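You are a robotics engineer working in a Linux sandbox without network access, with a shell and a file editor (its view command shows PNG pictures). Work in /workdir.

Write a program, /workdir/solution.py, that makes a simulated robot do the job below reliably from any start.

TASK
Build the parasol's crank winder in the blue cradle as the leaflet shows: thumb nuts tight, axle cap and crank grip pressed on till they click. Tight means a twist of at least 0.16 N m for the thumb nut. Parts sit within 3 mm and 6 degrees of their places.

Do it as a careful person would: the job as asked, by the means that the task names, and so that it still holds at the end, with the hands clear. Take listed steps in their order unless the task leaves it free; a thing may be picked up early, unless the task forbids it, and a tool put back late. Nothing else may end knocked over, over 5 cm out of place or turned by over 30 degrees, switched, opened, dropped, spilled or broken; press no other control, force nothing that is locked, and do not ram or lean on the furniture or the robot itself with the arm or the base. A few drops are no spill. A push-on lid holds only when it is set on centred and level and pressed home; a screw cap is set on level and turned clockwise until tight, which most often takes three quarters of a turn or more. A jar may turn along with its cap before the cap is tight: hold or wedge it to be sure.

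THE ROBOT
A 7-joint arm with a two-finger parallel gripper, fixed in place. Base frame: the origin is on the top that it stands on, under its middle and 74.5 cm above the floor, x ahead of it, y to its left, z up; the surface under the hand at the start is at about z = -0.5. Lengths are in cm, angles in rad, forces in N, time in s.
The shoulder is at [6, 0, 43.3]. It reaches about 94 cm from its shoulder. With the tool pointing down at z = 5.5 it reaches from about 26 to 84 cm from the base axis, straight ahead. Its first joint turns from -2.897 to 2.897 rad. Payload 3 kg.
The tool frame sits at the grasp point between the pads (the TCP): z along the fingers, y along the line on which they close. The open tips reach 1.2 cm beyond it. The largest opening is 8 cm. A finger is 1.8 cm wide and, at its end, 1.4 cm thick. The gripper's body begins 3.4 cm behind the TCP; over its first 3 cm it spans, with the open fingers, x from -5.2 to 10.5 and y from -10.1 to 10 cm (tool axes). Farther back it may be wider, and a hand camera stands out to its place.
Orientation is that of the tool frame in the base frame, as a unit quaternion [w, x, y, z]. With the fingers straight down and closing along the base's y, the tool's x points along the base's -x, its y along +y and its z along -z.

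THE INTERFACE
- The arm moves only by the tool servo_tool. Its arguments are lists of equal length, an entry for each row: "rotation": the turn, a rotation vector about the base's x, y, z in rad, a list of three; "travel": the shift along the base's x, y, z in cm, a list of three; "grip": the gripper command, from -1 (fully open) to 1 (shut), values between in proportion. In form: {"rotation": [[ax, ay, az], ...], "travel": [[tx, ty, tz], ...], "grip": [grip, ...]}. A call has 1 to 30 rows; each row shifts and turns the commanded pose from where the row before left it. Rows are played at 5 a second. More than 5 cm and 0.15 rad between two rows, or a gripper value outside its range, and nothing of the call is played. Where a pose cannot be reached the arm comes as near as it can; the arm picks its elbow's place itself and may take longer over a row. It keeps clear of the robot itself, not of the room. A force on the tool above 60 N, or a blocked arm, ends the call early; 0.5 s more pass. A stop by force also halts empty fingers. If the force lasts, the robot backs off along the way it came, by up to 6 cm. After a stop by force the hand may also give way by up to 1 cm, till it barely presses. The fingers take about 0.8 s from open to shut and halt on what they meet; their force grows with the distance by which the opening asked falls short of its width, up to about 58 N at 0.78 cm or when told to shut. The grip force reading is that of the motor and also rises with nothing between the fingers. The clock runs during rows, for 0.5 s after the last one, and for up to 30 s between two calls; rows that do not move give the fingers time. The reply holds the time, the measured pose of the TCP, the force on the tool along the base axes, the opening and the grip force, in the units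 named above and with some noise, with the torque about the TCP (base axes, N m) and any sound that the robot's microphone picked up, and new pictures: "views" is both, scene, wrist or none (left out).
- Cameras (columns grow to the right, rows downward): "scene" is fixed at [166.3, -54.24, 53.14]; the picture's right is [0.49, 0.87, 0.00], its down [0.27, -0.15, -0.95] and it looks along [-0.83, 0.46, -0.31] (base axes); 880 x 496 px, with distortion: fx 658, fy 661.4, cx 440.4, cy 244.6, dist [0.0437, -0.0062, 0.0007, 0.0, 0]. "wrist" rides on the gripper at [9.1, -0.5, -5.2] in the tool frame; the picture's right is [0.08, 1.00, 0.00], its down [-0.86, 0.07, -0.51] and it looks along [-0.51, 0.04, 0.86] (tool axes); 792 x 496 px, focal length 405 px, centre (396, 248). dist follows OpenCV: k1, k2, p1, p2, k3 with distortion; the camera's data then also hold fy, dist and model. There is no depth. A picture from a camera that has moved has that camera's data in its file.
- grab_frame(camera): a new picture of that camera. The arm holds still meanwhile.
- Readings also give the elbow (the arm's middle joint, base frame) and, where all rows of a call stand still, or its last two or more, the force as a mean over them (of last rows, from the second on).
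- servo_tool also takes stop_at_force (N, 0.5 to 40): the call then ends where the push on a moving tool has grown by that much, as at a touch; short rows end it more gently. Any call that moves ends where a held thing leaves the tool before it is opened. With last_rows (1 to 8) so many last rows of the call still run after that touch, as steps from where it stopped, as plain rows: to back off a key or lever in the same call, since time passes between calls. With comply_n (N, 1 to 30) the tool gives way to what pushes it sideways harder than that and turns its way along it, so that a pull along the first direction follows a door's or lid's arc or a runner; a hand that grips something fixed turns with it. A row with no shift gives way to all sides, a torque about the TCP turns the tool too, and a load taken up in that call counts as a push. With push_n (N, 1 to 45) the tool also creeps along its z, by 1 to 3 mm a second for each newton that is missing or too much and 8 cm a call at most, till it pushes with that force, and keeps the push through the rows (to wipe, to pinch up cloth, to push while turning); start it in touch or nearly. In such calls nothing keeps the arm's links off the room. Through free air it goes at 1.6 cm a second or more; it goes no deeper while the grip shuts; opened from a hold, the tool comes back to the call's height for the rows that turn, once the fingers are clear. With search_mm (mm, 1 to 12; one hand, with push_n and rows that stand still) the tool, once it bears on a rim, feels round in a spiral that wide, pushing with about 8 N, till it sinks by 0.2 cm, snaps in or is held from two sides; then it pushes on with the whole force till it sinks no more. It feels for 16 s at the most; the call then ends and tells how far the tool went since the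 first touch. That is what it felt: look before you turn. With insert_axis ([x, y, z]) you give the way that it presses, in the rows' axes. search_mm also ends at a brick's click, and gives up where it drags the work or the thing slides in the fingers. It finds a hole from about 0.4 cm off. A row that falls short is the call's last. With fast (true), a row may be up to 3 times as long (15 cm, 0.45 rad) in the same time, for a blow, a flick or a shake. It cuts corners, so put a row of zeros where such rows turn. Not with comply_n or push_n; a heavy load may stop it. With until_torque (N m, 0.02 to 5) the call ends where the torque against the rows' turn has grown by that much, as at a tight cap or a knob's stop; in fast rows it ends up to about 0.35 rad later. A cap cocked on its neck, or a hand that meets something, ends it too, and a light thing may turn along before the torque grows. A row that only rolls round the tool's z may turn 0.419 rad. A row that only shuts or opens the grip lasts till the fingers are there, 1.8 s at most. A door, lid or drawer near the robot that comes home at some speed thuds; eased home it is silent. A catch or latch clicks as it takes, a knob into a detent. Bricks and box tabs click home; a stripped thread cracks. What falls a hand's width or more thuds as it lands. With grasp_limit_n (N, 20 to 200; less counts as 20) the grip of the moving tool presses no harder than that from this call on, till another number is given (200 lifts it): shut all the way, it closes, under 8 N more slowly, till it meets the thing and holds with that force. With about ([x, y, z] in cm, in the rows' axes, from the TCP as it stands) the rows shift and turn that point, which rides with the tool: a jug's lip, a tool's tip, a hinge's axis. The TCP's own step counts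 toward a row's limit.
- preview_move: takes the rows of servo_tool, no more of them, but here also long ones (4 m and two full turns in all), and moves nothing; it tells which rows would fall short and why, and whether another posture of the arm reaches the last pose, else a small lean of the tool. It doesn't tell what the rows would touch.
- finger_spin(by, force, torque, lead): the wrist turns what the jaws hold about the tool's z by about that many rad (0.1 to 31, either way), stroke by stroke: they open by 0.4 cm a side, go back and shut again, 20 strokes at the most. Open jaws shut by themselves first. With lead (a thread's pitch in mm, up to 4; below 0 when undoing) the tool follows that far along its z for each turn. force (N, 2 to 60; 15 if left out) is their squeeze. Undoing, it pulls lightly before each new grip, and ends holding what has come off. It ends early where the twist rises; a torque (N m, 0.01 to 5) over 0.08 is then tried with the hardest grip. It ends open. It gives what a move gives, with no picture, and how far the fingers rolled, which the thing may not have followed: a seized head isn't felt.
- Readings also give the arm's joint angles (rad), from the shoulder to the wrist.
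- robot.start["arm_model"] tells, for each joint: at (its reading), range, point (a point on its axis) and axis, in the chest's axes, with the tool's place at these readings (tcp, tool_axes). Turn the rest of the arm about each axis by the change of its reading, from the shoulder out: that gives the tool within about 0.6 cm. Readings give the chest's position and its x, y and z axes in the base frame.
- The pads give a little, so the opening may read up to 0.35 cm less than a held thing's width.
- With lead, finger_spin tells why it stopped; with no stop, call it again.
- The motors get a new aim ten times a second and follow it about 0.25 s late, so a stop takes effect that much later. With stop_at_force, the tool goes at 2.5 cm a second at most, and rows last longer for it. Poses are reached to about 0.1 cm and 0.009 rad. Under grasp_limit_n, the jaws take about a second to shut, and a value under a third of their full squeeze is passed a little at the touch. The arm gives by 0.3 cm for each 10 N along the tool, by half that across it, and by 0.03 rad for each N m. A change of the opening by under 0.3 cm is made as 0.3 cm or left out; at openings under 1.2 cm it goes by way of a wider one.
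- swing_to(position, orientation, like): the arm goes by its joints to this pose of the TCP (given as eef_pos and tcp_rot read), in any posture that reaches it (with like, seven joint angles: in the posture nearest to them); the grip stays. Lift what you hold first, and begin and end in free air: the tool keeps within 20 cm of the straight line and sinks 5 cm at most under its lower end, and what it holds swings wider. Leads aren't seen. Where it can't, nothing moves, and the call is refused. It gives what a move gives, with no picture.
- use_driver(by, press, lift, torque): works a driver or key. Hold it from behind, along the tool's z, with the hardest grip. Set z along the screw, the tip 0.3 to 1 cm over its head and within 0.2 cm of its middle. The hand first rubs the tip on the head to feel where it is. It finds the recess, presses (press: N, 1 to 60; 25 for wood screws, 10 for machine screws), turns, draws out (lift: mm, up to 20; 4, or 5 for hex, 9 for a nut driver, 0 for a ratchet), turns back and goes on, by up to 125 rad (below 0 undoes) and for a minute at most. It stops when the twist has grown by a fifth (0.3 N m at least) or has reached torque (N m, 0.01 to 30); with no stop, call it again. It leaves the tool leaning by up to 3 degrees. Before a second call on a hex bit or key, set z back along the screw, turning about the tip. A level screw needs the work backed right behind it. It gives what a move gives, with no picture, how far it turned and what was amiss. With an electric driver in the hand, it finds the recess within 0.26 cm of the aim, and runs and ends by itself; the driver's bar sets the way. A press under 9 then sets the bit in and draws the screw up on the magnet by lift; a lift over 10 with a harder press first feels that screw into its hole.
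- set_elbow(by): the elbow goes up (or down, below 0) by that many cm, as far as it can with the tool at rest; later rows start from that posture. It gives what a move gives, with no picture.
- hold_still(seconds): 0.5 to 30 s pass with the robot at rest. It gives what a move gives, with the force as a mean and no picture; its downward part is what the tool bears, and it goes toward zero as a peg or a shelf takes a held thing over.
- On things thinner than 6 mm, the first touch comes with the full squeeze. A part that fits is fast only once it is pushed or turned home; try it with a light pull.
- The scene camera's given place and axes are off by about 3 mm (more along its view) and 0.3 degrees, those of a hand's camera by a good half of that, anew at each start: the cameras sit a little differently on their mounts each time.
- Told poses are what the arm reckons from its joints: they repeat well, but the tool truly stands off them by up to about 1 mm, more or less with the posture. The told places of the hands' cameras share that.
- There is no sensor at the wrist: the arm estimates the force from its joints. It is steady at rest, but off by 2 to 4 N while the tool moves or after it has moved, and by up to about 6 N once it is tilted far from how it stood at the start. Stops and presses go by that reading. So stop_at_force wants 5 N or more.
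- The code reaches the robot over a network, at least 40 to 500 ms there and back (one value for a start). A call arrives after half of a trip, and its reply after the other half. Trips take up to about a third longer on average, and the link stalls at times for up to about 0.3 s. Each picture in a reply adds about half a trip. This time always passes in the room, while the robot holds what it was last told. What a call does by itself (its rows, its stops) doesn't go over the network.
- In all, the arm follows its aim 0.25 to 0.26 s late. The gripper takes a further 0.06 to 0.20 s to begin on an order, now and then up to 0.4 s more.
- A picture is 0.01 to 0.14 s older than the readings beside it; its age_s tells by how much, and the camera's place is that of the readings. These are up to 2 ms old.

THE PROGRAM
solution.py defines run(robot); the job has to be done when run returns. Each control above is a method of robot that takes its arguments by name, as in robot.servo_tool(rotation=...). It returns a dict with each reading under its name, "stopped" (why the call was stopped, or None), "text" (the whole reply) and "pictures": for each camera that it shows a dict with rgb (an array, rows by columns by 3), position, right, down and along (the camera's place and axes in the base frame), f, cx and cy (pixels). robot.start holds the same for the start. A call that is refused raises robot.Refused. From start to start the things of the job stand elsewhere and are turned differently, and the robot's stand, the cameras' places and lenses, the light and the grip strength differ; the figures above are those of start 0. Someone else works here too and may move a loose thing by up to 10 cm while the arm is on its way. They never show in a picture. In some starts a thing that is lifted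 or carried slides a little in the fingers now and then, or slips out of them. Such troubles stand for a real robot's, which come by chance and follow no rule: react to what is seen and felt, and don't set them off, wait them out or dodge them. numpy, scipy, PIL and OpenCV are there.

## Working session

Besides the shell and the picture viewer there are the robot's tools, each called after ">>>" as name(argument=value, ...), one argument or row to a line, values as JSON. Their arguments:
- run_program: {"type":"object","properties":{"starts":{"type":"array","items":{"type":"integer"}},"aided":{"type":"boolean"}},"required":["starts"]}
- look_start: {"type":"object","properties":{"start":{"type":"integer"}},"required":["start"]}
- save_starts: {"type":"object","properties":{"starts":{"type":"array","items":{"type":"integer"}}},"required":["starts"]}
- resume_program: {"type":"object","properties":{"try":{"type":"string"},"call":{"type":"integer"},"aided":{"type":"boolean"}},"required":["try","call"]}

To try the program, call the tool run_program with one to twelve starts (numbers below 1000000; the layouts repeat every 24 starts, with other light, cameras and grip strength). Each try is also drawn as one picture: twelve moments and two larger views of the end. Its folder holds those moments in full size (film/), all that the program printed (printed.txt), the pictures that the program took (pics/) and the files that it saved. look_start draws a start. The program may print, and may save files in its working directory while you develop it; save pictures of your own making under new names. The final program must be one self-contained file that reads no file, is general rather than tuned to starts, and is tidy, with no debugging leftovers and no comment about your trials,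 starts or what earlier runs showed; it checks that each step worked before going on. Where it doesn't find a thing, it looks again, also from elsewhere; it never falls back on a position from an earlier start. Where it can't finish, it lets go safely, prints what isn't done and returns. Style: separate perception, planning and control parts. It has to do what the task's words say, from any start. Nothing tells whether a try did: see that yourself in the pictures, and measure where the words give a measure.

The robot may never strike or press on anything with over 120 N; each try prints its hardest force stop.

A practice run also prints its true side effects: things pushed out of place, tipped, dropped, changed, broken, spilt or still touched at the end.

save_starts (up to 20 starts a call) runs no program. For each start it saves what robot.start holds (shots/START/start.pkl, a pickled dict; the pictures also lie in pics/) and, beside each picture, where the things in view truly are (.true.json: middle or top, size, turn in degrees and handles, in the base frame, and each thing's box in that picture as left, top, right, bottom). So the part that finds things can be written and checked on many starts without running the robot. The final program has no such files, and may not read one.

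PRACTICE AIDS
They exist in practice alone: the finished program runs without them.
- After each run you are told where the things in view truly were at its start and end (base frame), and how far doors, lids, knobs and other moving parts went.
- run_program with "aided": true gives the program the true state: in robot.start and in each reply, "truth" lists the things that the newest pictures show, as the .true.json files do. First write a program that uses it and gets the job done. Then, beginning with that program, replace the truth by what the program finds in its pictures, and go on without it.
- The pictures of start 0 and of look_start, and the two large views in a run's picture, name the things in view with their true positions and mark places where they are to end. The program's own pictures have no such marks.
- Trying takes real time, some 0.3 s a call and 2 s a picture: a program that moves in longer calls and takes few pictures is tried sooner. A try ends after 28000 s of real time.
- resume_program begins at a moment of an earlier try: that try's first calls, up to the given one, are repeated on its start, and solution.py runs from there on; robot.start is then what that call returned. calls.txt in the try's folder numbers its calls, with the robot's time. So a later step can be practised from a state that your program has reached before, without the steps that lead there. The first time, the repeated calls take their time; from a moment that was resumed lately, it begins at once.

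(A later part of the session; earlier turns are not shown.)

```bash
cd /workdir && cat src/h_job.py
```

```text
# ======================================================================================
# The job: looking about
# ======================================================================================

SEARCH_ORDER = (HOOD, CASE, BLOCK, BUSH, CAP, PAWL, SPOOL, GRIP, NUT, RATCHET, CRANK, AXLE)


class Scout:
    """Moves the hand about the table without touching anything, and keeps the scene up to date."""

    def __init__(self, robot):
        self.arm, self.planner, self.scene = Arm(robot), GraspPlanner(robot.start), Scene()
        self.places = []  # where things stood at first: there is table between these points
        self.last_seen = None  # where a thing was that has since gone missing
        self._relief = None, None

    def relief(self, but=()):
        bodies = self.scene.bodies(but)
        if self._relief[0] != bodies:
            self._relief = bodies, Relief(self.scene.table, bodies)
        return self._relief[1]

    def go(self, goal):
        """Takes the tool to a pose by a clear route, slowly where that is tight; gives whether there was one."""
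        arm, planner, relief, hull = self.arm, self.planner, self.relief(), self.arm.hull
        low = planner.low_routes(arm.aim, goal, relief, hull, arm.held(arm.held.shape.bulk)) if arm.held else ()
        for route in itertools.chain(itertools.islice(low, 3), itertools.islice(planner.routes(arm.aim, goal, relief, hull), 10)):
            if arm.reaches(route):
                tight = relief.clearance(np.array([pose(hull) for pose in [arm.aim, *route]])) < 1
                for gently, leg in itertools.groupby(zip(tight[:-1] | tight[1:], route), key=lambda pair: pair[0]):
                    arm.move([pose for _, pose in leg], gently)
                self.keep_posture()
                return True
        return False

    def keep_posture(self):
        """Keeps the elbow up, as the routes are planned for, where there is room to do so."""
        arm, hand = self.arm, self.arm.pose(self.arm.hull)
        if arm.twisted and not arm.held and self.relief().clearance(hand - 3 * UP) > 0:
            arm.raise_elbow()
            if arm.twisted and self.relief().clearance(hand + 8 * cone(-UP, 50 * DEG)[:, None]).min() > 0:
                arm.untwist()

    def travel(self, goal):
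        if not self.go(goal):
            raise Trouble("no clear route was found")

    def withdraw(self):
        """Lifts the hand well clear of everything; gives whether it got there."""
        kinematics = self.planner.kinematics
        bearing = kinematics.polar(self.arm.aim.t)[0]
        return any(self.go(kinematics.roll_up([bearing, radius, self.scene.table + 32, np.pi, 0, 0])) for radius in (40, 32, 50))

    def look_at(self, point, distance, avoid=(), side=None, **wishes):
        """A wrist picture of a point, or None if there is no place to take it from."""
        arm = self.arm
        side = np.arctan2(arm.aim.R[1, 0], arm.aim.R[0, 0]) if side is None else side
        poses = self.planner.viewpoints(point, distance, arm.camera, self.relief(), arm.hull, side, avoid, **wishes)
        return arm.look() if any(self.go(pose) for pose in itertools.islice(poses, 8)) else None

    def look_around(self, point, distance, count, views=(), **wishes):
        """Adds pictures of a point from other sides to those given, until there are `count`."""
        views = list(views)
        for _ in range(count - len(views)):
            view = self.look_at(point, distance, [view.pose.t for view in views], **wishes)
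            views += [view] if view else []
        return views

    def overview(self):
        """Finds the cradle and the leaflet from high above; gives the pictures taken."""
        arm, scene, kinematics = self.arm, self.scene, self.planner.kinematics
        afar = arm.look_from_afar()
        hints = [kinematics.polar(pose.t) for pose, _, _ in blue_patches(afar, scene.table + PLATE_TOP)]
        for bearing in [b for b, radius in hints if 25 < radius < 80] + [0, 0.9, -0.9, 1.8, -1.8]:
            poses = [kinematics.roll_up([bearing + 0.3 * k, 36, 42, np.pi + 0.25 * k, 0, 0]) for k in (-1, 0, 1)]
            views = [arm.look() for pose in poses if self.go(pose)]
            if views:
                seat_camera(views, sideways=True)
                cradle = find_cradle(views, scene.table)
                leaflet = cradle and find_leaflet([*views, afar], cradle)
                if leaflet:
                    scene.cradle, scene.leaflet = cradle, leaflet
                    return views
        raise Trouble("the cradle and the leaflet were not found")

    def measure_cradle(self, overview):
        """Looks at the cradle from all round, for its exact place and the camera's seat; gives the pictures."""
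        scene = self.scene
        bearing = self.planner.kinematics.polar(scene.cradle.middle)[0]
        views = [self.look_at(scene.cradle.middle, distance, side=bearing + side * DEG, lowest=14, slant=slant * DEG)
                 for side, distance, slant in ((90, 22, 35), (135, 30, 15), (180, 22, 35), (270, 22, 35), (360, 22, 35))]
        views = [view for view in views if view]
        cradle = find_cradle(views, TABLE_GUESS) or scene.cradle
        fit = calibrate(cradle, overview + views)
        note("cradle", fit.support, fit.body.pose.t, fit.body.scale, self.arm.mount.error.t)
        flipped = fit.body.pose.R[:, 0] @ scene.leaflet.pose.R[:, 0] < 0
        scene.cradle = fit.body.moved_to(fit.body.pose @ Pose.at(yaw=np.pi * flipped))
        scene.leaflet = Fit(scene.leaflet, overview + views, leeway(height=1, size=0.05), tolerances=(5, 3, 2, 1)).body
        return views

    def possible(self, points):
        """Which points of the table a part could lie at and be reached."""
        radius = np.linalg.norm((points - self.planner.kinematics.shoulder)[..., :2], axis=-1)
        across, depth, _ = np.moveaxis(self.scene.leaflet.local(points), -1, 0)
        off_leaflet = (depth < -1) | (np.abs(across) > LEAFLET.high[0] + 1)
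        off_platform = ((points < Relief.PLATFORM.low) | (points > Relief.PLATFORM.high))[..., :2].any(-1)
        return (radius < 92) & (depth < 14) & (depth > -60) & off_leaflet & off_platform

    def scan(self, centre, reach, sample):
        """Pictures that between them show the table round a point; `sample` is any wrist picture."""
        marks = np.arange(-reach, reach + 1, 3.0)
        points = np.array([(centre[0] + x, centre[1] + y, self.scene.table) for x in marks for y in marks
                           if np.hypot(x, y) <= reach])
        points = points[self.possible(points) & (self.relief().clearance(points[:, None] + 2.5 * UP) > 0)]
        poses = self.planner.tour(points, sample, self.relief(), self.arm.hull, self.arm.aim)
        return [self.arm.look() for pose in poses if self.go(pose)]

    def missing(self):
        """The shapes of which fewer are known than the job has."""
        wanted = [BLOCK] + [step.shape for step in STEPS]
        known = [body.shape for body in self.scene.bodies() + self.arm.load]
        return [shape for shape in SEARCH_ORDER for _ in range(wanted.count(shape) - known.count(shape))]

    def search(self, views, centre, reach, kind=Search):
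        """Adds the missing things that these views show; gives whether all are known now."""
        scene = self.scene
        search = kind(views, scene, centre, reach, self.possible)
        for shape in self.missing():
            stands = [Body(AXLE, block.pose.shifted(UP * 0.4 * block.scale), block.scale)
                      for block in scene.loose if block.shape is BLOCK and shape is AXLE]
            fit = None if any(map(scene.admits, stands)) else search.find(shape)
            note("search", kind.__name__, nm(shape), fit and (fit.score, pp(fit.body.pose)) or len(stands) or None)
            scene.loose += [fit.body] if fit else filter(scene.admits, stands)
        return not self.missing()

    def survey(self):
        views = self.overview()
        views += self.measure_cradle(views)
        centre = self.scene.cradle.middle
        for reach in (50, 70):
            views += self.scan(centre, reach, views[0])
            if self.search(views, centre, reach + 10):
                break
        self.places = [np.zeros(3), *[body.middle for body in self.scene.bodies()]]
        return True

    def seek(self):
        """Looks for what is missing: round the place where it was last seen, then farther and farther off."""
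        centre = self.scene.cradle.middle
        near, self.last_seen = centre if self.last_seen is None else np.r_[self.last_seen[:2], centre[2]], None
        self.arm.width = FULL_OPENING
        views = self.look_around(near, 27, 3, lowest=14)
        if views and (self.search(views, near, 25) or self.search(views, near, 14, FallenSearch)):
            return
        views += [self.arm.look()]
        views += self.scan(near, 30, views[-1])
        if self.search(views, near, 40) or self.search(self.look_around(centre, 22, 4, lowest=12), centre, 14, FallenSearch):
            return
        if not self.search(views + self.scan(centre, 70, views[-1]), centre, 80):
            self.scene.mirages = []

    def forget(self, body):
        note("forget", nm(body.shape))
        self.scene.loose.remove(body)
        self.last_seen = body.middle

    def notice_moves(self, view):
        """Forgets the loose things that a picture should show but doesn't."""
        for body in list(self.scene.loose):
            others = self.scene.around(body)
            shown = view.shows(body(body.shape.bulk), [*others, *view.blockers]).mean()
            if (shown > 0.8 and view.pixel_size(body.middle) < 0.09 and paint_share(body, [view], others) < 0.1
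                    and Fit(body, [view], LYING, others).support < 0.35):
                self.forget(body)

    def locate(self, shape):
        """A loose part, measured from close by, and the pictures that show it."""
        scene = self.scene
        if self.last_seen is not None or all(body.shape is not shape for body in scene.loose):
            self.seek()
        body = next((body for body in reversed(scene.loose) if body.shape is shape), None)
        if not body:
            raise Trouble("it was not found")
        self.arm.width = FULL_OPENING
        views = self.look_around(body.middle, 12 + 1.2 * body.radius, 2, lowest=6)
        if not views:
            raise Trouble("it can't be seen from close by")
        fit = measure(body, views, scene.around(body))
        note("measure", fit.score, fit.support, "moved", (fit.body.middle - body.middle).round(2), "tilt", fit.body.tilt / DEG, "low", fit.body.lowest - scene.table)
        if fit.score < 0.33:
            self.forget(body)
            scene.mirages.append(body)
            raise Trouble("it is not where it was seen")
        body = scene.replace(body, fit.body)
        for view in views:
            self.notice_moves(view)
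        if self.last_seen is not None:
            raise Trouble("something near it has moved")
        return body, views

    def refresh(self, shape, views):
        """Measures a part of the winder, or the cradle, anew."""
        body = self.scene.fixed(shape)
        play = dict(turn=0.06, tilt=0.02) if shape is CRANK else dict(turn=0.005)
        freedom = leeway(shift=0.04 * len(views), height=0.02 * len(views), **play)
        guesses = [body.moved_to(body.pose.turned(UP * turn * DEG)) for turn in (range(-12, 13, 3) if shape is CRANK else [0])]
        fit = best_fit(guesses, views, freedom, self.scene.around(body), tolerances=(4, 3, 2, 1.2, 0.8, 0.6))
        note("  host", nm(shape), fit.support, fit.count, pp(body.pose.inv @ fit.body.pose))
        if fit.support > 0.35:
            self.scene.replace(body, fit.body)
```

```bash
cd /workdir && cat src/i_build.py
```

```text
# ======================================================================================
# The job: building
# ======================================================================================

NUT_PITCH, NUT_TORQUE = 0.1, 0.28
SWING_ALLOWED = 2.5 * DEG
TRIES = 14


class Builder(Scout):
    """Fits the parts one by one, checks each, and tries again where something went wrong."""

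    def __init__(self, robot):
        super().__init__(robot)
        self.bad_grasps = []  # tool poses at which taking a part has failed

    def seat(self, step):
        """Where the step's part is to stand: straight below the top of its guide."""
        host = self.scene.fixed(step.host)
        return Pose.at(*host(step.seat + step.entry * UP), host.pose.yaw).shifted(-step.entry * host.scale * UP)

    def sits(self, step, body, short=0.0):
        """Whether a part is on its guide, and no more than `short` above its seat."""
        off, folds = self.seat(step).inv @ body.pose, body.shape.folds
        turn = wrap(off.yaw, 2 * np.pi / folds) if folds else 0
        play = 3 * DEG if body.shape in (SPOOL, RATCHET) else 0
        return (np.hypot(*off.t[:2]) < 0.25 and -0.4 < off.t[2] < short * body.scale + 0.27
                and body.tilt < (5.5 + 8 * short) * DEG and abs(turn) < 4 * DEG + play)

    def choose(self, body, options):
        """The first grasp and goal that the robot's own check finds in reach, or None."""
        kinematics = self.planner.kinematics

        def in_reach(tool):
            return self.arm.reaches(kinematics.blend([kinematics.unroll(self.arm.aim), kinematics.unroll(tool)]))

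        def untried(tool):
            return all(np.linalg.norm(tool.step_to(bad)) > 0.4 for bad in self.bad_grasps)

        options = ((grasp, goal) for grasp, goal in options if untried(body.pose @ grasp.hold))
        for grasp, goal in itertools.islice(options, 20):
            if not in_reach(body.pose @ grasp.hold):
                self.bad_grasps.append(body.pose @ grasp.hold)
            elif in_reach(goal @ grasp.hold):
                return grasp, goal
        return None

    def take(self, body, grasp, views):
        """Looks once more from right above the part, then shuts the fingers on it."""
        arm, scene = self.arm, self.scene
        arm.width = grasp.opening
        self.bad_grasps.append(body.pose @ grasp.hold)
        self.travel(hover_over(body.pose @ grasp.hold, body))
        view = arm.look()
        self.notice_moves(view)
        if self.last_seen is not None:
            self.bad_grasps.pop()
            raise Trouble("something has moved")
        body = scene.replace(body, Fit(body, [view, view, *views], LYING, scene.around(body)).body)
        tool = body.pose @ grasp.hold
        arm.move([tool @ Pose.at(z=-0.4)], gently=True)
        arm.settle(tool @ Pose.at(z=-0.4), within=0.07, tries=2)
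        arm.feel(tool, 7)
        opening = arm.set_width(0)
        note("closed", opening, "want", grasp.width, pp(tool.inv @ arm.pose))
        if not grasp.width - 0.5 < opening < grasp.width + 0.25:
            arm.set_width(grasp.opening)
            arm.move([hover_over(tool, body)], gently=True)
            raise Trouble("the fingers did not get a proper hold")
        self.bad_grasps.pop()
        scene.loose.remove(body)
        scene.mirages = [body] if body.shape is AXLE else []
        arm.clicked = False
        arm.held = body.moved_to(grasp.hold.inv.shifted(arm.pose.inv(tool.t) * (1, 0, 1)))

    def release(self):
        """Opens the fingers and draws them back; gives the part."""
        arm, body = self.arm, self.arm.load[0]
        self.scene.loose.append(body)
        arm.held = None
        arm.set_width(arm.opening + 0.9)
        arm.follow([hover_over(arm.aim, body)], stride=1.0)
        return body

    def ways_aside(self, step, body, grasps):
        return self.planner.settings_down(step, body, self.seat(step), grasps, np.array(self.places), self.relief([body]))

    def put_down(self, tool):
        self.travel(tool.shifted(1.3 * UP))
        self.arm.feel(tool.shifted(-0.3 * UP), 8)
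        note("down", (self.arm.pose.t - tool.t).round(2))
        self.release()

    def empty_hand(self, step):
        """After a mishap: sets down what is still held, or remembers where it was lost."""
        arm = self.arm
        if arm.held and arm.set_width(0) < arm.EMPTY:
            self.last_seen, arm.held = arm.pose.t, None
        if arm.held:
            grasp = Grasp(arm.held.pose.inv, arm.opening, 0, 0)
            _, goal = next(self.ways_aside(step, arm.load[0], [grasp]), (None, None))
            if not goal:
                raise Trouble("there is no place to set it down")
            self.put_down(goal @ grasp.hold)

    def line_up(self, step, turn):
        """Brings the held part just over its guide, by a picture of both; gives the tool's pose at the seat."""
        arm, entry = self.arm, step.entry * self.scene.scale

        def seated():
            return self.seat(step) @ Pose.at(yaw=turn) @ arm.held.pose.inv

        for _ in range(3):
            self.travel(seated().shifted(UP * (entry + 1.2)))
            view, expected = arm.look(), seated()
            fit = measure_held(arm.load[0], view, self.scene.built)
            note("held", fit.support, fit.count, pp(arm.pose.inv @ fit.body.pose @ arm.held.pose.inv))
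            arm.held, view.blockers[1] = fit.body.moved_to(arm.pose.inv @ fit.body.pose), fit.body
            self.refresh(step.host, [view])
            if np.linalg.norm(expected.step_to(seated()), axis=1) @ (1, 3) < 0.5:
                arm.settle(seated().shifted(UP * (entry + 0.3)))
                return seated()
        raise Trouble("it keeps shifting in the fingers")

    def insert(self, step, goal):
        """Lowers the held part along its guide as far as it goes by a light push."""
        arm, scale = self.arm, self.scene.scale
        turn = goal.yaw - self.seat(step).yaw
        for twist in np.array([0, 0, 15, -15, 30] if step.shape in (SPOOL, RATCHET, CRANK) else [0, 0]) * DEG:
            tool = self.line_up(step, turn + twist)
            drop = self.planner.drop(step, tool, self.relief(), arm.opening)
            bottom, enough = tool.shifted(UP * (drop or -0.5)), tool.t[2] + drop + step.short * scale + 0.28
            arm.feel(bottom, 10)
            note("lowered", (arm.pose.t - tool.t).round(2), "drop", drop, arm.clicked)
            if arm.pose.t[2] > enough:
                arm.feel_for_hole()
                note("searched", (arm.pose.t - tool.t).round(2))
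                arm.feel(Pose(tool.R, [*arm.aim.t[:2], bottom.t[2]]), 25)
                note("pushed", (arm.pose.t - tool.t).round(2), arm.clicked)
            if arm.pose.t[2] <= enough:
                if twist:
                    axle = self.seat(step).t
                    arm.move([arm.aim.turned(-UP * angle, axle) for angle in (twist + np.sign(twist) * 5 * DEG, twist)])
                return
        raise Trouble("it does not go on")

    def screw(self, step, nut):
        """Runs a nut down its stud and tightens it."""
        arm, kinematics, seat = self.arm, self.planner.kinematics, self.seat(step)
        arm.width, pitch, gap = 2.2 * nut.scale + 0.75, NUT_PITCH * nut.scale, max(nut.pose.t[2] - seat.t[2], 0)
        poses = [kinematics.roll_up([*kinematics.polar(seat.t), seat.t[2] + 1.45, kinematics.mid_turn - k * arm.ROLL, 0, 0])
                 for k in np.arange(-5.5, 6)]
        clear = self.planner.assess(poses, self.relief([nut]), hand_points(arm.width))[1] > 0
        stroke = max(np.split(np.flatnonzero(clear), np.flatnonzero(np.diff(np.flatnonzero(clear)) > 1) + 1), key=len)
        if len(stroke) < 7:
            raise Trouble("there is no room to turn it")
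        start, advance = poses[stroke[0]].shifted(UP * gap), pitch * (len(stroke) - 1) * arm.ROLL / (2 * np.pi)
        self.travel(hover_over(start, nut))
        arm.move([start], gently=True)
        arm.settle(start, within=0.05, tries=2)
        for _ in range(int(min(gap, step.short * nut.scale) / advance)):
            arm.twirl(len(stroke) - 1, advance)
        note("twirled", gap, len(stroke))
        tight = arm.tighten(NUT_TORQUE, pitch)
        arm.follow([hover_over(arm.aim, nut)], stride=1.0)
        if not tight:
            raise Trouble("it has not come tight")

    def press(self, step, body):
        """Presses a part home with the fingertips."""
        arm, top = self.arm, self.seat(step).t + UP * (body.shape.high[2] * body.scale + 1.2)
        tools = [Pose(pointing_down(yaw * DEG), top) for yaw in range(0, 360, 15)]
        tool = min(tools, key=lambda tool: self.planner.rate([tool], self.relief([body]), 1.7)
                   + 0.05 * np.linalg.norm(arm.aim.step_to(tool)[1]))
        self.travel(tool.shifted(UP * (step.entry + 0.7)))
        arm.set_width(1.7 * body.scale if body.shape is BUSH else 0)
        arm.settle(tool.shifted(UP * (step.entry + 0.3)), within=0.06, tries=2)
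        arm.feel(tool, 6)
        arm.push_down()
        note("press", (arm.pose.t - tool.t).round(2), arm.clicked or body.shape is BUSH)
        arm.follow([tool.shifted(UP * (step.entry + 0.5))], stride=1.0)

    def check(self, step, body):
        """Looks at a fitted part from two sides, and counts it as built if it sits."""
        scene = self.scene
        self.arm.width = FULL_OPENING
        views = self.look_around(body.middle, 12 + 1.2 * body.radius, 2)
        self.refresh(step.host, views)
        seat, others = self.seat(step), scene.around(body)
        home = Fit(body.moved_to(seat), views, leeway(shift=0.05, height=0.05, turn=0.02), others)
        fit = pin_down([body.moved_to(seat.shifted(UP * z)) for z in np.arange(0, step.entry + 0.2, 0.2)], views, 0.3,
                       others, leeway(height=0.3, tilt=0.03))
        note("check", home.score, home.support, pp(seat.inv @ home.body.pose), "free", fit.score, pp(seat.inv @ fit.body.pose))
        if fit.support < home.support + 0.05 or fit.score < 0.2:
            fit = home
        body = scene.replace(body, fit.body)
        if fit.support < 0.36 or fit.score < 0.2 or not self.sits(step, body):
            raise Trouble("it does not sit in its place")
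        scene.loose.remove(body)
        scene.built.append(body if body.shape is CRANK else body.moved_to(Pose.at(*body.pose.t, body.pose.yaw)))

    def straighten_crank(self):
        """Gives whether the crank lies along the case; if not, turns it back by its grip."""
        arm, scene = self.arm, self.scene
        crank, grip = scene.fixed(CRANK), scene.fixed(GRIP)
        swing = wrap(crank.pose.yaw - scene.fixed(CASE).pose.yaw)
        note("swing", swing / DEG)
        grasps = self.planner.grasps(grip, self.relief([grip]), STEPS[-1].pinches[0].on(grip))
        if abs(swing) < SWING_ALLOWED or not grasps:
            return abs(swing) < SWING_ALLOWED
        tool, arm.width = grip.pose @ grasps[0].hold, grasps[0].opening
        self.travel(hover_over(tool, grip))
        arm.move([tool], gently=True)
        arm.set_width(0)
        arm.follow([tool.turned(-swing * UP, about=crank.pose.t)], stride=0.2)
        arm.set_width(FULL_OPENING)
        arm.follow([hover_over(arm.aim, grip)], stride=1.0)
        scene.replace(grip, grip.moved_to(grip.pose.turned(-swing * UP, about=crank.pose.t)))
        self.refresh(CRANK, self.look_around(crank.middle, 16, 2))
        return False

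    def attempt(self, step):
        """Fits a part if it can be taken straight to its seat, else makes it easier to take; gives whether it is on."""
        self.empty_hand(step)
        body, views = self.locate(step.shape)
        if not self.sits(step, body, step.short):
            relief = self.relief([body])
            direct = self.choose(body, self.planner.fittings(step, body, self.seat(step), relief))
            plan = direct or self.choose(body, self.ways_aside(step, body, self.planner.grasps(body, relief)))
            if not plan:
                raise Trouble("the fingers can't get at it")
            grasp, goal = plan
            note("direct" if direct else "aside", pp(grasp.hold), "tilt", angle_between((body.pose @ grasp.hold).axis, -UP) / DEG, pp(goal))
            self.take(body, grasp, views)
            if not direct:
                self.put_down(goal @ grasp.hold)
                return False
            self.insert(step, goal)
            if step.shape in (BUSH, CAP):
                self.arm.feel(self.arm.aim.shifted(-2 * UP), 16)
            body = self.release()
        if step.shape is NUT:
            self.screw(step, body)
        elif step.short and not self.arm.clicked:
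            self.press(step, body)
        self.check(step, body)
        return True

    def persist(self, name, attempt, *arguments):
        """Repeats an attempt until it tells that it is done."""
        for _ in range(TRIES):
            note("=====", name, self.places and dump(self))
            try:
                if attempt(*arguments):
                    return
            except (Trouble, self.arm.robot.Refused) as trouble:
                print(f"{name}: {trouble}")
        raise Trouble(f"gave up on the {name}")

    def build(self):
        self.persist("survey", self.survey)
        for step in STEPS[len(self.scene.built):]:
            self.arm.clicked = False
            self.persist(step.name, self.attempt, step)
        self.persist("crank's turn", self.straighten_crank)

    def leave(self):
        """Sets down whatever is still held, and draws the hand back."""
        if self.arm.held:
            self.empty_hand(STEPS[len(self.scene.built)])
        return self.withdraw()


def run(robot):
    builder = Builder(robot)
    try:
        builder.build()
        print("The winder is built.")
    except Trouble as trouble:
        print(f"Stopped: {trouble}. Not fitted:", [step.name for step in STEPS[len(builder.scene.built):]])
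    with contextlib.suppress(Trouble):
        builder.persist("withdrawal", builder.leave)
```

```bash
cd /workdir && cat src/g_control.py src/e_plan.py
```

```text
# ======================================================================================
# Control
# ======================================================================================


class Arm:
    """Drives the tool through poses and keeps its latest readings."""

    STILL = np.zeros(3), np.zeros(3)
    ROLL = 0.4  # the turn of one row that only rolls the tool
    EMPTY = 0.25  # shut fingers that hold something are open by more than this

    def __init__(self, robot):
        self.robot = robot
        self.mount = Mount()
        self.held = None  # the body in the fingers, in the tool frame
        self.clicked = False
        self._read(robot.start)
        self.aim = self.pose
        self.width = self.opening
        self.camera = self.pose.inv @ self.look().told

    def _read(self, reply):
        w, x, y, z = reply["tcp_rot"]
        self.pose = Pose(Rotation.from_quat([x, y, z, w]).as_matrix(), reply["eef_pos"])
        self.opening, self.joints = reply["opening"], np.array(reply["joint angles"])
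        self.clicked |= any(sound in str(reply.get("heard")) for sound in ("snap", "click"))
        return reply

    @property
    def twisted(self):
        """Whether the elbow has drifted to one side."""
        return abs(self.joints[2]) > 0.5

    @property
    def load(self):
        """What the fingers hold, in the base frame, as a list."""
        return [self.held.moved_to(self.pose @ self.held.pose)] if self.held else []

    @property
    def hull(self):
        """Points all over the hand and what it holds, in the tool frame."""
        load = [self.held(self.held.shape.bulk), self.held(self.held.shape.edges[::3, 0])] if self.held else []
        return np.concatenate([hand_points(max(self.opening, self.width)), *load])

    def _subdivide(self, poses, stride):
        """The way from the commanded pose through these poses, in steps that fit into one row each."""
        steps = []
        for a, b in zip([self.aim, *poses], poses):
            shift, turn = a.step_to(b)
            count = int(max(np.linalg.norm(shift) / stride, np.linalg.norm(turn) / 0.145)) + 1
            steps += [a.shifted(shift * k / count).turned(turn * k / count) for k in range(1, count + 1)]
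        return steps

    def _rows(self, poses):
        return [a.step_to(b) for a, b in zip([self.aim, *poses], poses)]

    def _arguments(self, rows, widths=None):
        widths = np.full(len(rows), self.width) if widths is None else np.array(widths)
        return dict(travel=[shift.tolist() for shift, _ in rows], rotation=[turn.tolist() for _, turn in rows],
                    grip=np.clip(1 - 2 * widths / FULL_OPENING, -1, 1).tolist())

    def reaches(self, poses):
        """Whether the robot's own check finds all of these poses in reach, one after the other."""
        rows = self._rows(poses[::-1][::len(poses) // 30 + 1][::-1])
        return "would fall short" not in self.robot.preview_move(**self._arguments(rows))["text"]

    def follow(self, poses, stride=4.5, **options):
        """Moves through the poses, by at most `stride` in each row; gives why it was stopped, or None."""
        stopped = None
        while poses and not stopped:
            poses = self._subdivide(poses, stride)
            leg, poses = poses[:30], poses[30:]
            reply = self._read(self.robot.servo_tool(**self._arguments(self._rows(leg)), **options))
            stopped, fell_short = reply["stopped"], "out of reach" in reply["text"]
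            self.aim = self.pose if stopped or fell_short else leg[-1]
            if fell_short and np.linalg.norm(self.pose.step_to(leg[-1]), axis=1) @ (1, 10) > 0.7:
                stopped = stopped or "out of reach"
        if self.held and ("left the tool" in str(stopped) or self.opening < self.EMPTY):
            raise Trouble("it slipped out of the fingers")
        return stopped

    def move(self, poses, gently=False):
        """Moves through poses where nothing should be in the way; `gently` is slow, and stops at a touch."""
        stopped = self.follow(poses, 0.5, stop_at_force=14) if gently else self.follow(poses)
        if stopped:
            raise Trouble(f"a move ended early ({stopped.split(';')[0]})")

    def feel(self, pose, force):
        """Creeps toward a pose until the tool is there or is pushed back with this force, then eases off."""
        self.follow([pose], 0.2, stop_at_force=force)
        if np.linalg.norm(self.aim.t - self.pose.t) > 0.3:
            self.follow([self.pose])

    def feel_for_hole(self):
        self.follow([self.aim] * 2, push_n=10, search_mm=3, insert_axis=[0, 0, -1])
        self.aim = self.pose

    def push_down(self):
        """Pushes harder and harder, till something clicks or the tool sinks no more."""
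        for force, stride in [(15, 0.2), (28, 0.2), (40, 0.2)] + [(40, 0.35)] * 5:
            height = self.pose.t[2]
            self.follow([self.aim.shifted(-4 * UP)], stride, stop_at_force=force)
            note("push", force, height - self.pose.t[2], self.clicked)
            if self.clicked or (stride > 0.2 and self.pose.t[2] > height - 0.03):
                break

    def settle(self, pose, within=0.03, tries=4):
        """Nudges the tool until its measured pose is the one asked."""
        if np.linalg.norm(self.aim.step_to(pose)) > 0.01:
            self.follow([pose])
        for _ in range(tries):
            shift, turn = self.pose.step_to(pose)
            if np.linalg.norm(shift * (1, 1, 0.5)) < within and np.linalg.norm(turn) < 0.006:
                break
            self.follow([self.aim.shifted(0.6 * shift).turned(0.6 * turn)])
        self.aim = pose

    def raise_elbow(self):
        self._read(self.robot.set_elbow(by=30))

    def untwist(self):
        """Swings the arm into the posture with upper arm and forearm in one upright plane; needs free air."""
        turn, pitch, twist, elbow, _, bend, roll = self.joints.tolist()
        like = [wrap(turn + twist), pitch * float(np.cos(twist)), 0, elbow, 0, bend, roll]
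        x, y, z, w = Rotation.from_matrix(self.aim.R).as_quat().tolist()
        with contextlib.suppress(self.robot.Refused):
            self._read(self.robot.swing_to(position=self.aim.t.tolist(), orientation=[w, x, y, z], like=like))
            self.aim = self.pose

    def set_width(self, width):
        """Opens or shuts the fingers, with their full force; gives the opening."""
        self.width = min(width, FULL_OPENING)
        self._read(self.robot.servo_tool(**self._arguments([self.STILL]), grasp_limit_n=200))
        return self.opening

    def twirl(self, rolls, advance):
        """One quick clockwise stroke on a free-running nut, with a grip so light that it slips when the nut seats."""
        forth, back = ([(np.zeros(3), self.aim.axis * self.ROLL * way)] * rolls for way in (1, -1))
        rows = [self.STILL, (self.aim.axis * advance, np.zeros(3)), *forth, self.STILL, *back]
        widths = [0] * (rolls + 2) + [self.width] * (rolls + 1)
        stopped = self._read(self.robot.servo_tool(**self._arguments(rows, widths), grasp_limit_n=20))["stopped"]
        self.aim = self.pose if stopped else self.aim @ Pose.at(z=advance)
        if stopped:
            raise Trouble(f"a stroke was {stopped}")

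    def tighten(self, torque, pitch):
        """Turns a nut on until it holds against this torque; gives whether it did."""
        reply = self._read(self.robot.finger_spin(by=20, force=20, torque=torque, lead=10 * pitch))
        self.aim, self.width = self.pose, self.opening
        return "rose to the torque" in str(reply["stopped"])

    def look(self):
        """A wrist picture."""
        picture = self.robot.grab_frame(camera="wrist")["pictures"]["wrist"]
        return View(picture, self.mount, self.pose, [Body(jaws(round(self.opening, 1)), self.pose), *self.load])

    def look_from_afar(self):
        """A picture of the fixed camera."""
        return View(self.robot.grab_frame(camera="scene")["pictures"]["scene"], Mount())
# ======================================================================================
# Planning: reach, clearance and routes
# ======================================================================================


class Trouble(Exception):
    """A step did not work out."""


def pointing_down(yaw):
    """The tool's axes with the fingers down and the camera on the side given by `yaw`."""
    return np.c_[heading(yaw), np.cross(-UP, heading(yaw)), -UP]


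class Kinematics:
    """The arm's reach, with its elbow up."""

    def __init__(self, start):
        model = start["arm_model"]
        points = np.array(model["point"])
        self.shoulder = points[0] + start["chest position"]
        self.upper, self.fore = np.linalg.norm(points[3] - points[1]), np.linalg.norm(points[4] - points[3])
        self.hand = abs((model["tcp"] - points[5]) @ model["axis"][6])
        self.offset = np.linalg.norm(np.cross(model["tcp"] - points[5], model["axis"][6]))
        self.crook = angle_between(points[4] - points[3], model["axis"][4])
        self.range = np.array(model["range"])
        self.mid_turn = np.pi - self.range[6].mean()

    def polar(self, point):
        x, y = np.asarray(point)[:2] - self.shoulder[:2]
        return np.arctan2(y, x), np.hypot(x, y)

    def solve(self, poses):
        """For each tool pose: its slack to the nearest limit (1 is ample, below 0 out of reach), the places
        that the wrist may swing to as the arm picks its posture, and the elbow."""
        axes, tcp = np.array([p.R for p in poses]), np.array([p.t for p in poses])
        along = axes[:, :, 2]
        flange = tcp - self.hand * along - self.shoulder
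        hinge = unit(np.cross(UP, flange))
        for _ in range(4):
            out = unit(np.cross(along, hinge))
            wrist = flange - self.offset * out
            radial, span = unit(wrist * (1, 1, 0)), np.linalg.norm(wrist, axis=1)
            lateral = np.cross(UP, radial)
            opening = (self.upper ** 2 + span ** 2 - self.fore ** 2) / (2 * self.upper * span)
            pitch = np.arccos(wrist[:, 2] / span) - np.arccos(np.clip(opening, -1, 1))
            elbow = self.upper * (radial * np.sin(pitch)[:, None] + UP * np.cos(pitch)[:, None])
            dip = np.arctan2(((wrist - elbow) * radial).sum(1), (wrist - elbow)[:, 2]) + self.crook
            forearm = radial * np.sin(dip)[:, None] + UP * np.cos(dip)[:, None]
            hinge = np.cross(forearm, along)
            hinge = unit(hinge * np.sign((hinge * lateral).sum(1))[:, None] + 0.02 * lateral)
        twist = np.arccos(np.clip((hinge * lateral).sum(1), -1, 1))
        bend = np.arctan2((np.cross(forearm, along) * hinge).sum(1), (forearm * along).sum(1))
        roll = np.arctan2((axes[:, :, 1] * out).sum(1), -(axes[:, :, 0] * out).sum(1))
        slack = np.min([
            (self.upper + self.fore - 0.15 - span) / 3,
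            (span - 23) / 3,
            (bend - self.range[5, 0] - 0.05) / 0.3,
            np.maximum((1.35 - twist) / 0.3, 0.5 - np.abs(bend)),
            (np.ptp(self.range[6]) / 2 - 0.1 - np.abs(wrap(roll - self.range[6].mean()))) / 0.4,
            (self.range[0, 1] - 0.1 - np.abs(np.arctan2(wrist[:, 1], wrist[:, 0]))) / 0.3], axis=0)
        swing = np.interp(bend, (-0.5, 0, 1), (2.0, 1.0, 0.25))[:, None, None] * np.linspace(-1, 1, 5)[:, None]
        outs = out[:, None] * np.cos(swing) + np.cross(along, out)[:, None] * np.sin(swing)
        return np.minimum(slack, 1), flange[:, None] - self.offset * outs + self.shoulder, elbow + self.shoulder

    def unroll(self, pose):
        """A tool pose as bearing, radius, height, turn and two leans, which the joints can blend."""
        bearing, radius = self.polar(pose.t)
        lean = turn_between(-UP, pose.axis)
        side = rotation(-lean) @ pose.R[:, 0]
        turn = self.mid_turn + wrap(np.arctan2(side[1], side[0]) - bearing - self.mid_turn)
        return np.array([bearing, radius, pose.t[2], turn, *(rotation(-UP * bearing) @ lean)[:2]])

    def roll_up(self, values):
        bearing, radius, z, turn = values[:4]
        lean = rotation(UP * bearing) @ (*values[4:], 0)
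        return Pose(rotation(lean) @ pointing_down(bearing + turn), [*(self.shoulder + radius * heading(bearing))[:2], z])

    def blend(self, stops, stride=3.0):
        """Closely spaced poses along the stops (as given by unroll)."""
        poses = []
        for a, b in zip(stops, stops[1:]):
            bearing, radius, z, turn = np.abs(b - a)[:4]
            travel = np.linalg.norm([bearing * max(a[1], b[1]), radius, z])
            count = int(max(travel / stride, (bearing + turn + np.linalg.norm((b - a)[4:])) / 0.13)) + 1
            if not poses or np.abs(b - a).max() > 1e-3:
                poses += [self.roll_up(a + (b - a) * k / count) for k in range(1, count + 1)]
        return poses


def skin(x0, x1, y0, y1, z0, z1, step):
    """Points all over a box's faces."""
    marks = [np.linspace(a, b, int(np.ceil((b - a) / step)) + 1) for a, b in ((x0, x1), (y0, y1), (z0, z1))]
    grid = np.stack(np.meshgrid(*marks, indexing="ij"), -1)
    outer = np.ones(grid.shape[:3], bool)
    outer[1:-1, 1:-1, :-1] = False
    return grid[outer]


HAND_POINTS = np.concatenate([
    skin(-2.1, 2.1, -10.1, 10.1, -4.0, -3.4, 0.6), skin(-2.8, 2.8, -10.2, 10.2, -10.5, -6.0, 1.5),
    skin(-5.2, -3.0, -1.9, 1.9, -8.0, -4.4, 0.7), skin(2.5, 7.5, -1.0, 1.0, -7.0, -6.5, 0.7),
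    skin(6.6, 11.4, -2.2, 2.2, -8.0, -4.4, 0.8), [(*xy, z) for xy in ring(5.0, 16) for z in (-12, -16, -21, -27)],
    [(*xy, -11.5) for xy in ring(8.5, 24)]])
FINGER_POINTS = np.concatenate([
    skin(-0.5, 0.5, 0, 1.4, 1.0, 1.17, 0.35), skin(-0.88, 0.88, 0, 1.45, -0.6, 0.85, 0.4),
    skin(-1.0, 1.0, 1.2, 2.1, -1.6, -1.5, 0.45), skin(-1.1, 1.1, 1.3, 2.7, -3.4, -2.5, 0.5)])


def hand_points(opening):
    finger = FINGER_POINTS + (0, opening / 2, 0)
    return np.concatenate([HAND_POINTS, finger, finger * (1, -1, 1)])


class Relief:
    """A height map of what stands on the table, to keep the hand clear of it."""

    CELL = 0.125
    CORNER = np.array([-70.0, -112.0])
    SIZE = (1440, 1792)
    MARGINS = (0.125, 0.25, 0.5, 1.0, 2.0)
    PLATFORM = Shape(prism(rectangle(-21, 15.6, -14, 21.5), 0, 10.5))
    WALL = Shape(prism(rectangle(-150, 150, 21, 150), 0, 200))

    def __init__(self, table, bodies):
        self.table = table
        heights = np.zeros(self.SIZE, np.int16)
        walls = [Body(self.WALL, b.pose, b.scale) for b in bodies if b.shape is LEAFLET]
        slabs = [body(solid.rings[k:k + 2]).reshape(-1, 3)
                 for body in [*bodies, *walls, Body(self.PLATFORM, Pose())]
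                 for solid in body.shape.solids if not solid.hole for k in range(len(solid.rings) - 1)]
        for slab in sorted(slabs, key=lambda s: s[:, 2].max()):
            corners = np.round(((slab[:, :2] - self.CORNER) / self.CELL - 0.5) * 8).astype(np.int32)
            cv2.fillConvexPoly(heights, cv2.convexHull(corners[:, ::-1].copy()),
                               int(100 * (slab[:, 2].max() - table)), shift=3)
        self.layers = []
        for margin in self.MARGINS:
            disc = cv2.getStructuringElement(cv2.MORPH_ELLIPSE, (2 * round(margin / self.CELL) + 1,) * 2)
            self.layers.append(cv2.dilate(heights, disc))

    def _cells(self, points):
        cells = np.clip(((points[..., :2] - self.CORNER) / self.CELL).astype(int), 0, np.array(self.SIZE) - 1)
        return cells[..., 0] * self.SIZE[1] + cells[..., 1]

    def beneath(self, points):
        """How high the things near each point stand above the table."""
        return self.layers[-1].take(self._cells(points)) / 100

    def clearance(self, points):
        """The margin that each set of points keeps to the things (0 where it touches them or the table)."""
        cells, above = self._cells(points), 100 * (points[..., 2] - self.table)
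        kept = np.zeros(points.shape[:-2])
        for margin, layer in zip(self.MARGINS, self.layers):
            ground = layer.take(cells)
            kept[(above > np.where(ground > 0, ground + 100 * (margin - self.MARGINS[0]), 5)).all(-1)] = margin
        return kept


class Planner:
    """Chooses poses and routes that the arm reaches without touching anything."""

    def __init__(self, start):
        self.kinematics = Kinematics(start)

    def assess(self, poses, relief, points, least_slack=0.0):
        """For each tool pose, the arm's slack and the clearance of `points` (tool frame) and of the arm."""
        slack, wrists, elbow = self.kinematics.solve(poses)
        clearance = np.zeros(len(poses))
        girth = np.r_[np.c_[ring(6.0, 8), np.zeros(8)], np.c_[ring(4.5, 8), np.full(8, -4.5)], [-6.0 * UP]]
        for k in np.flatnonzero(slack >= least_slack):
            forearm = (np.r_[wrists[k], 0.75 * wrists[k] + 0.25 * elbow[k]][:, None] + girth).reshape(-1, 3)
            if np.r_[poses[k](HAND_POINTS), forearm][:, 2].min() > relief.table + 0.4:
                clearance[k] = relief.clearance(np.r_[poses[k](points), forearm])
        return slack, clearance

    def routes(self, start, goal, relief, points):
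        """Ways from one tool pose to another, up, across and down: lowest first, and last those that strain the joints."""
        kinematics, strained = self.kinematics, []
        a, b = kinematics.unroll(start), kinematics.unroll(goal)
        at_ends = [min(relief.clearance(pose(points)), 0.125) for pose in (start, goal)]
        if flat_distance(start.t, goal.t) < 15:
            direct = kinematics.blend([a, b])
            if self.assess(direct, relief, points)[1].min() >= 1 and relief.clearance(start(points)) >= 1:
                yield direct
        for rise, tucked in itertools.product((0, 3, 6, 10, 15, 21, 28, 36), (False, True)):
            climbs = []
            for end in (a, b):
                over = np.r_[end[:2], max(min(a[2], b[2]) + rise, end[2]), end[3:]]
                climbs.append([end, np.r_[end[:2], min(over[2], end[2] + 4), end[3:]], over])
                if tucked:
                    over[1], over[4:] = np.clip(over[1], 34, 68), 0
                    over[3] = np.clip(over[3], kinematics.mid_turn - 2, kinematics.mid_turn + 2)
            legs = [kinematics.blend(stops) for stops in (climbs[0], [climbs[0][-1], climbs[1][-1]], climbs[1][::-1])]
            if all(self.assess(leg, relief, points, -np.inf)[1].min() >= need
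                   for leg, need in zip(legs, (at_ends[0], 2, at_ends[1]))):
                route = [pose for leg in legs for pose in leg]
                slack = kinematics.solve(route)[0].min()
                if slack > -0.05:
                    yield route
                else:
                    strained.append((rise / 20 - slack, route))
        yield from (route for _, route in sorted(strained, key=lambda pair: pair[0]))

    def low_routes(self, start, goal, relief, points, load):
        """Ways to carry a load (points in the tool frame), best first: low, and over bare table where that can be."""
        kinematics, found = self.kinematics, []
        a, b = kinematics.unroll(start), kinematics.unroll(goal)
        for via in [(start.t + goal.t) / 2, *ring(11, 12, goal.t[:2])]:
            c = np.r_[kinematics.polar(via), b[2:]]
            c[3:] -= (b - a)[3:] * np.clip(1 - flat_distance(start.t, via) / 10, 0, 0.5)
            poses = kinematics.blend([stop * (1, 1, 0, 1, 1, 1) for stop in (a, a, c, b)], stride=1.5)
            swept = np.array([pose(points) for pose in poses])
            heights = ndimage.maximum_filter((relief.beneath(swept) + 1.2 - swept[..., 2]).max(1), 3)
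            below = relief.beneath(np.array([pose(load) for pose in poses])).max(1)
            poses = [pose.shifted(UP * (relief.table + height)) for pose, height in zip(poses, heights)]
            found.append((np.sum(heights + 2 * below + 4 * (below > 0)), [start, *poses, goal]))
        for _, poses in sorted(found, key=lambda pair: pair[0]):
            route = kinematics.blend([kinematics.unroll(pose) for pose in poses], stride=2.0)
            clearance = self.assess(route, relief, points, least_slack=-1)[1]
            if clearance[np.argmax(clearance > 0):].min() > 0:
                yield route

    def viewpoints(self, target, distance, camera, relief, points, side=None, avoid=(), lowest=0.0, slant=32 * DEG):
        """Tool poses, best first, that show a point from about a distance and from a side (a yaw)."""
        bearing = self.kinematics.polar(target)[0]
        poses, costs = [], []
        for turn, lean, off_axis, stretch in itertools.product(
                np.arange(70, 381, 15) * DEG, np.array([0, 15, 30, -15]) * DEG,
                np.array([12, 22, 32, 42]) * DEG, (1, 1.2, 1.5, 1.9, 2.5)):
            axes = rotation(-heading(bearing + np.pi / 2) * lean) @ pointing_down(bearing + turn)
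            sight = axes @ (-np.sin(off_axis), 0, np.cos(off_axis))
            pose = Pose(axes, target - sight * distance * stretch - axes @ camera.t)
            if pose.t[2] < relief.table + lowest:
                continue
            cost = 3 * abs(lean) + 2 * abs(angle_between(sight, -UP) - slant) + 3 * np.log(stretch)
            cost += 0 if side is None else 0.5 * abs(wrap(bearing + turn - side))
            cost += sum(4 * max(0, 40 * DEG - angle_between(sight, target - eye)) for eye in avoid)
            poses.append(pose), costs.append(cost)
        for k in np.argsort(costs):
            slack, clearance = self.assess([poses[k]], relief, points)
            if slack[0] > 0.25 and clearance[0] >= 2:
                yield poses[k]

    def tour(self, points, sample, relief, hull, start):
        """A few tool poses, in a short order, whose pictures between them show the points of the table."""
        kinematics = self.kinematics
        bearings = [kinematics.polar(point)[0] for point in points]
        poses = [kinematics.roll_up([bearing, radius, relief.table + 22, turn * DEG, 0, 0])
                 for bearing in np.linspace(min(bearings, default=0), max(bearings, default=0), 14)
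                 for radius in range(30, 75, 7) for turn in (90, 135, 180, 225, 270, 360)]
        slack, clearance = self.assess(poses, relief, hull)
        poses = list(itertools.compress(poses, (slack > 0.3) & (clearance >= 2)))
        as_seen = [(sample.tool @ pose.inv)(points) for pose in poses]
        covers = np.array([sample.shows(seen, sample.blockers) & sample.frames(sample.project(seen), 25)
                           & (np.linalg.norm(seen - sample.pose.t, axis=1) < 44) for seen in as_seen])
        need, chosen = np.ones(len(points)), []
        while poses and len(chosen) < 12 and (covers @ need).max() >= 5:
            best = np.argmax(covers @ need)
            chosen.append(poses[best])
            need[covers[best]] = np.where(need[covers[best]] == 1, 0.25, 0)
        ordered = [start]
        while chosen:
            here = kinematics.unroll(ordered[-1])
            chosen.sort(key=lambda pose: np.abs(kinematics.unroll(pose) - here)[:4] @ (40, 1, 1, 25))
            ordered.append(chosen.pop(0))
        return ordered[1:]
```

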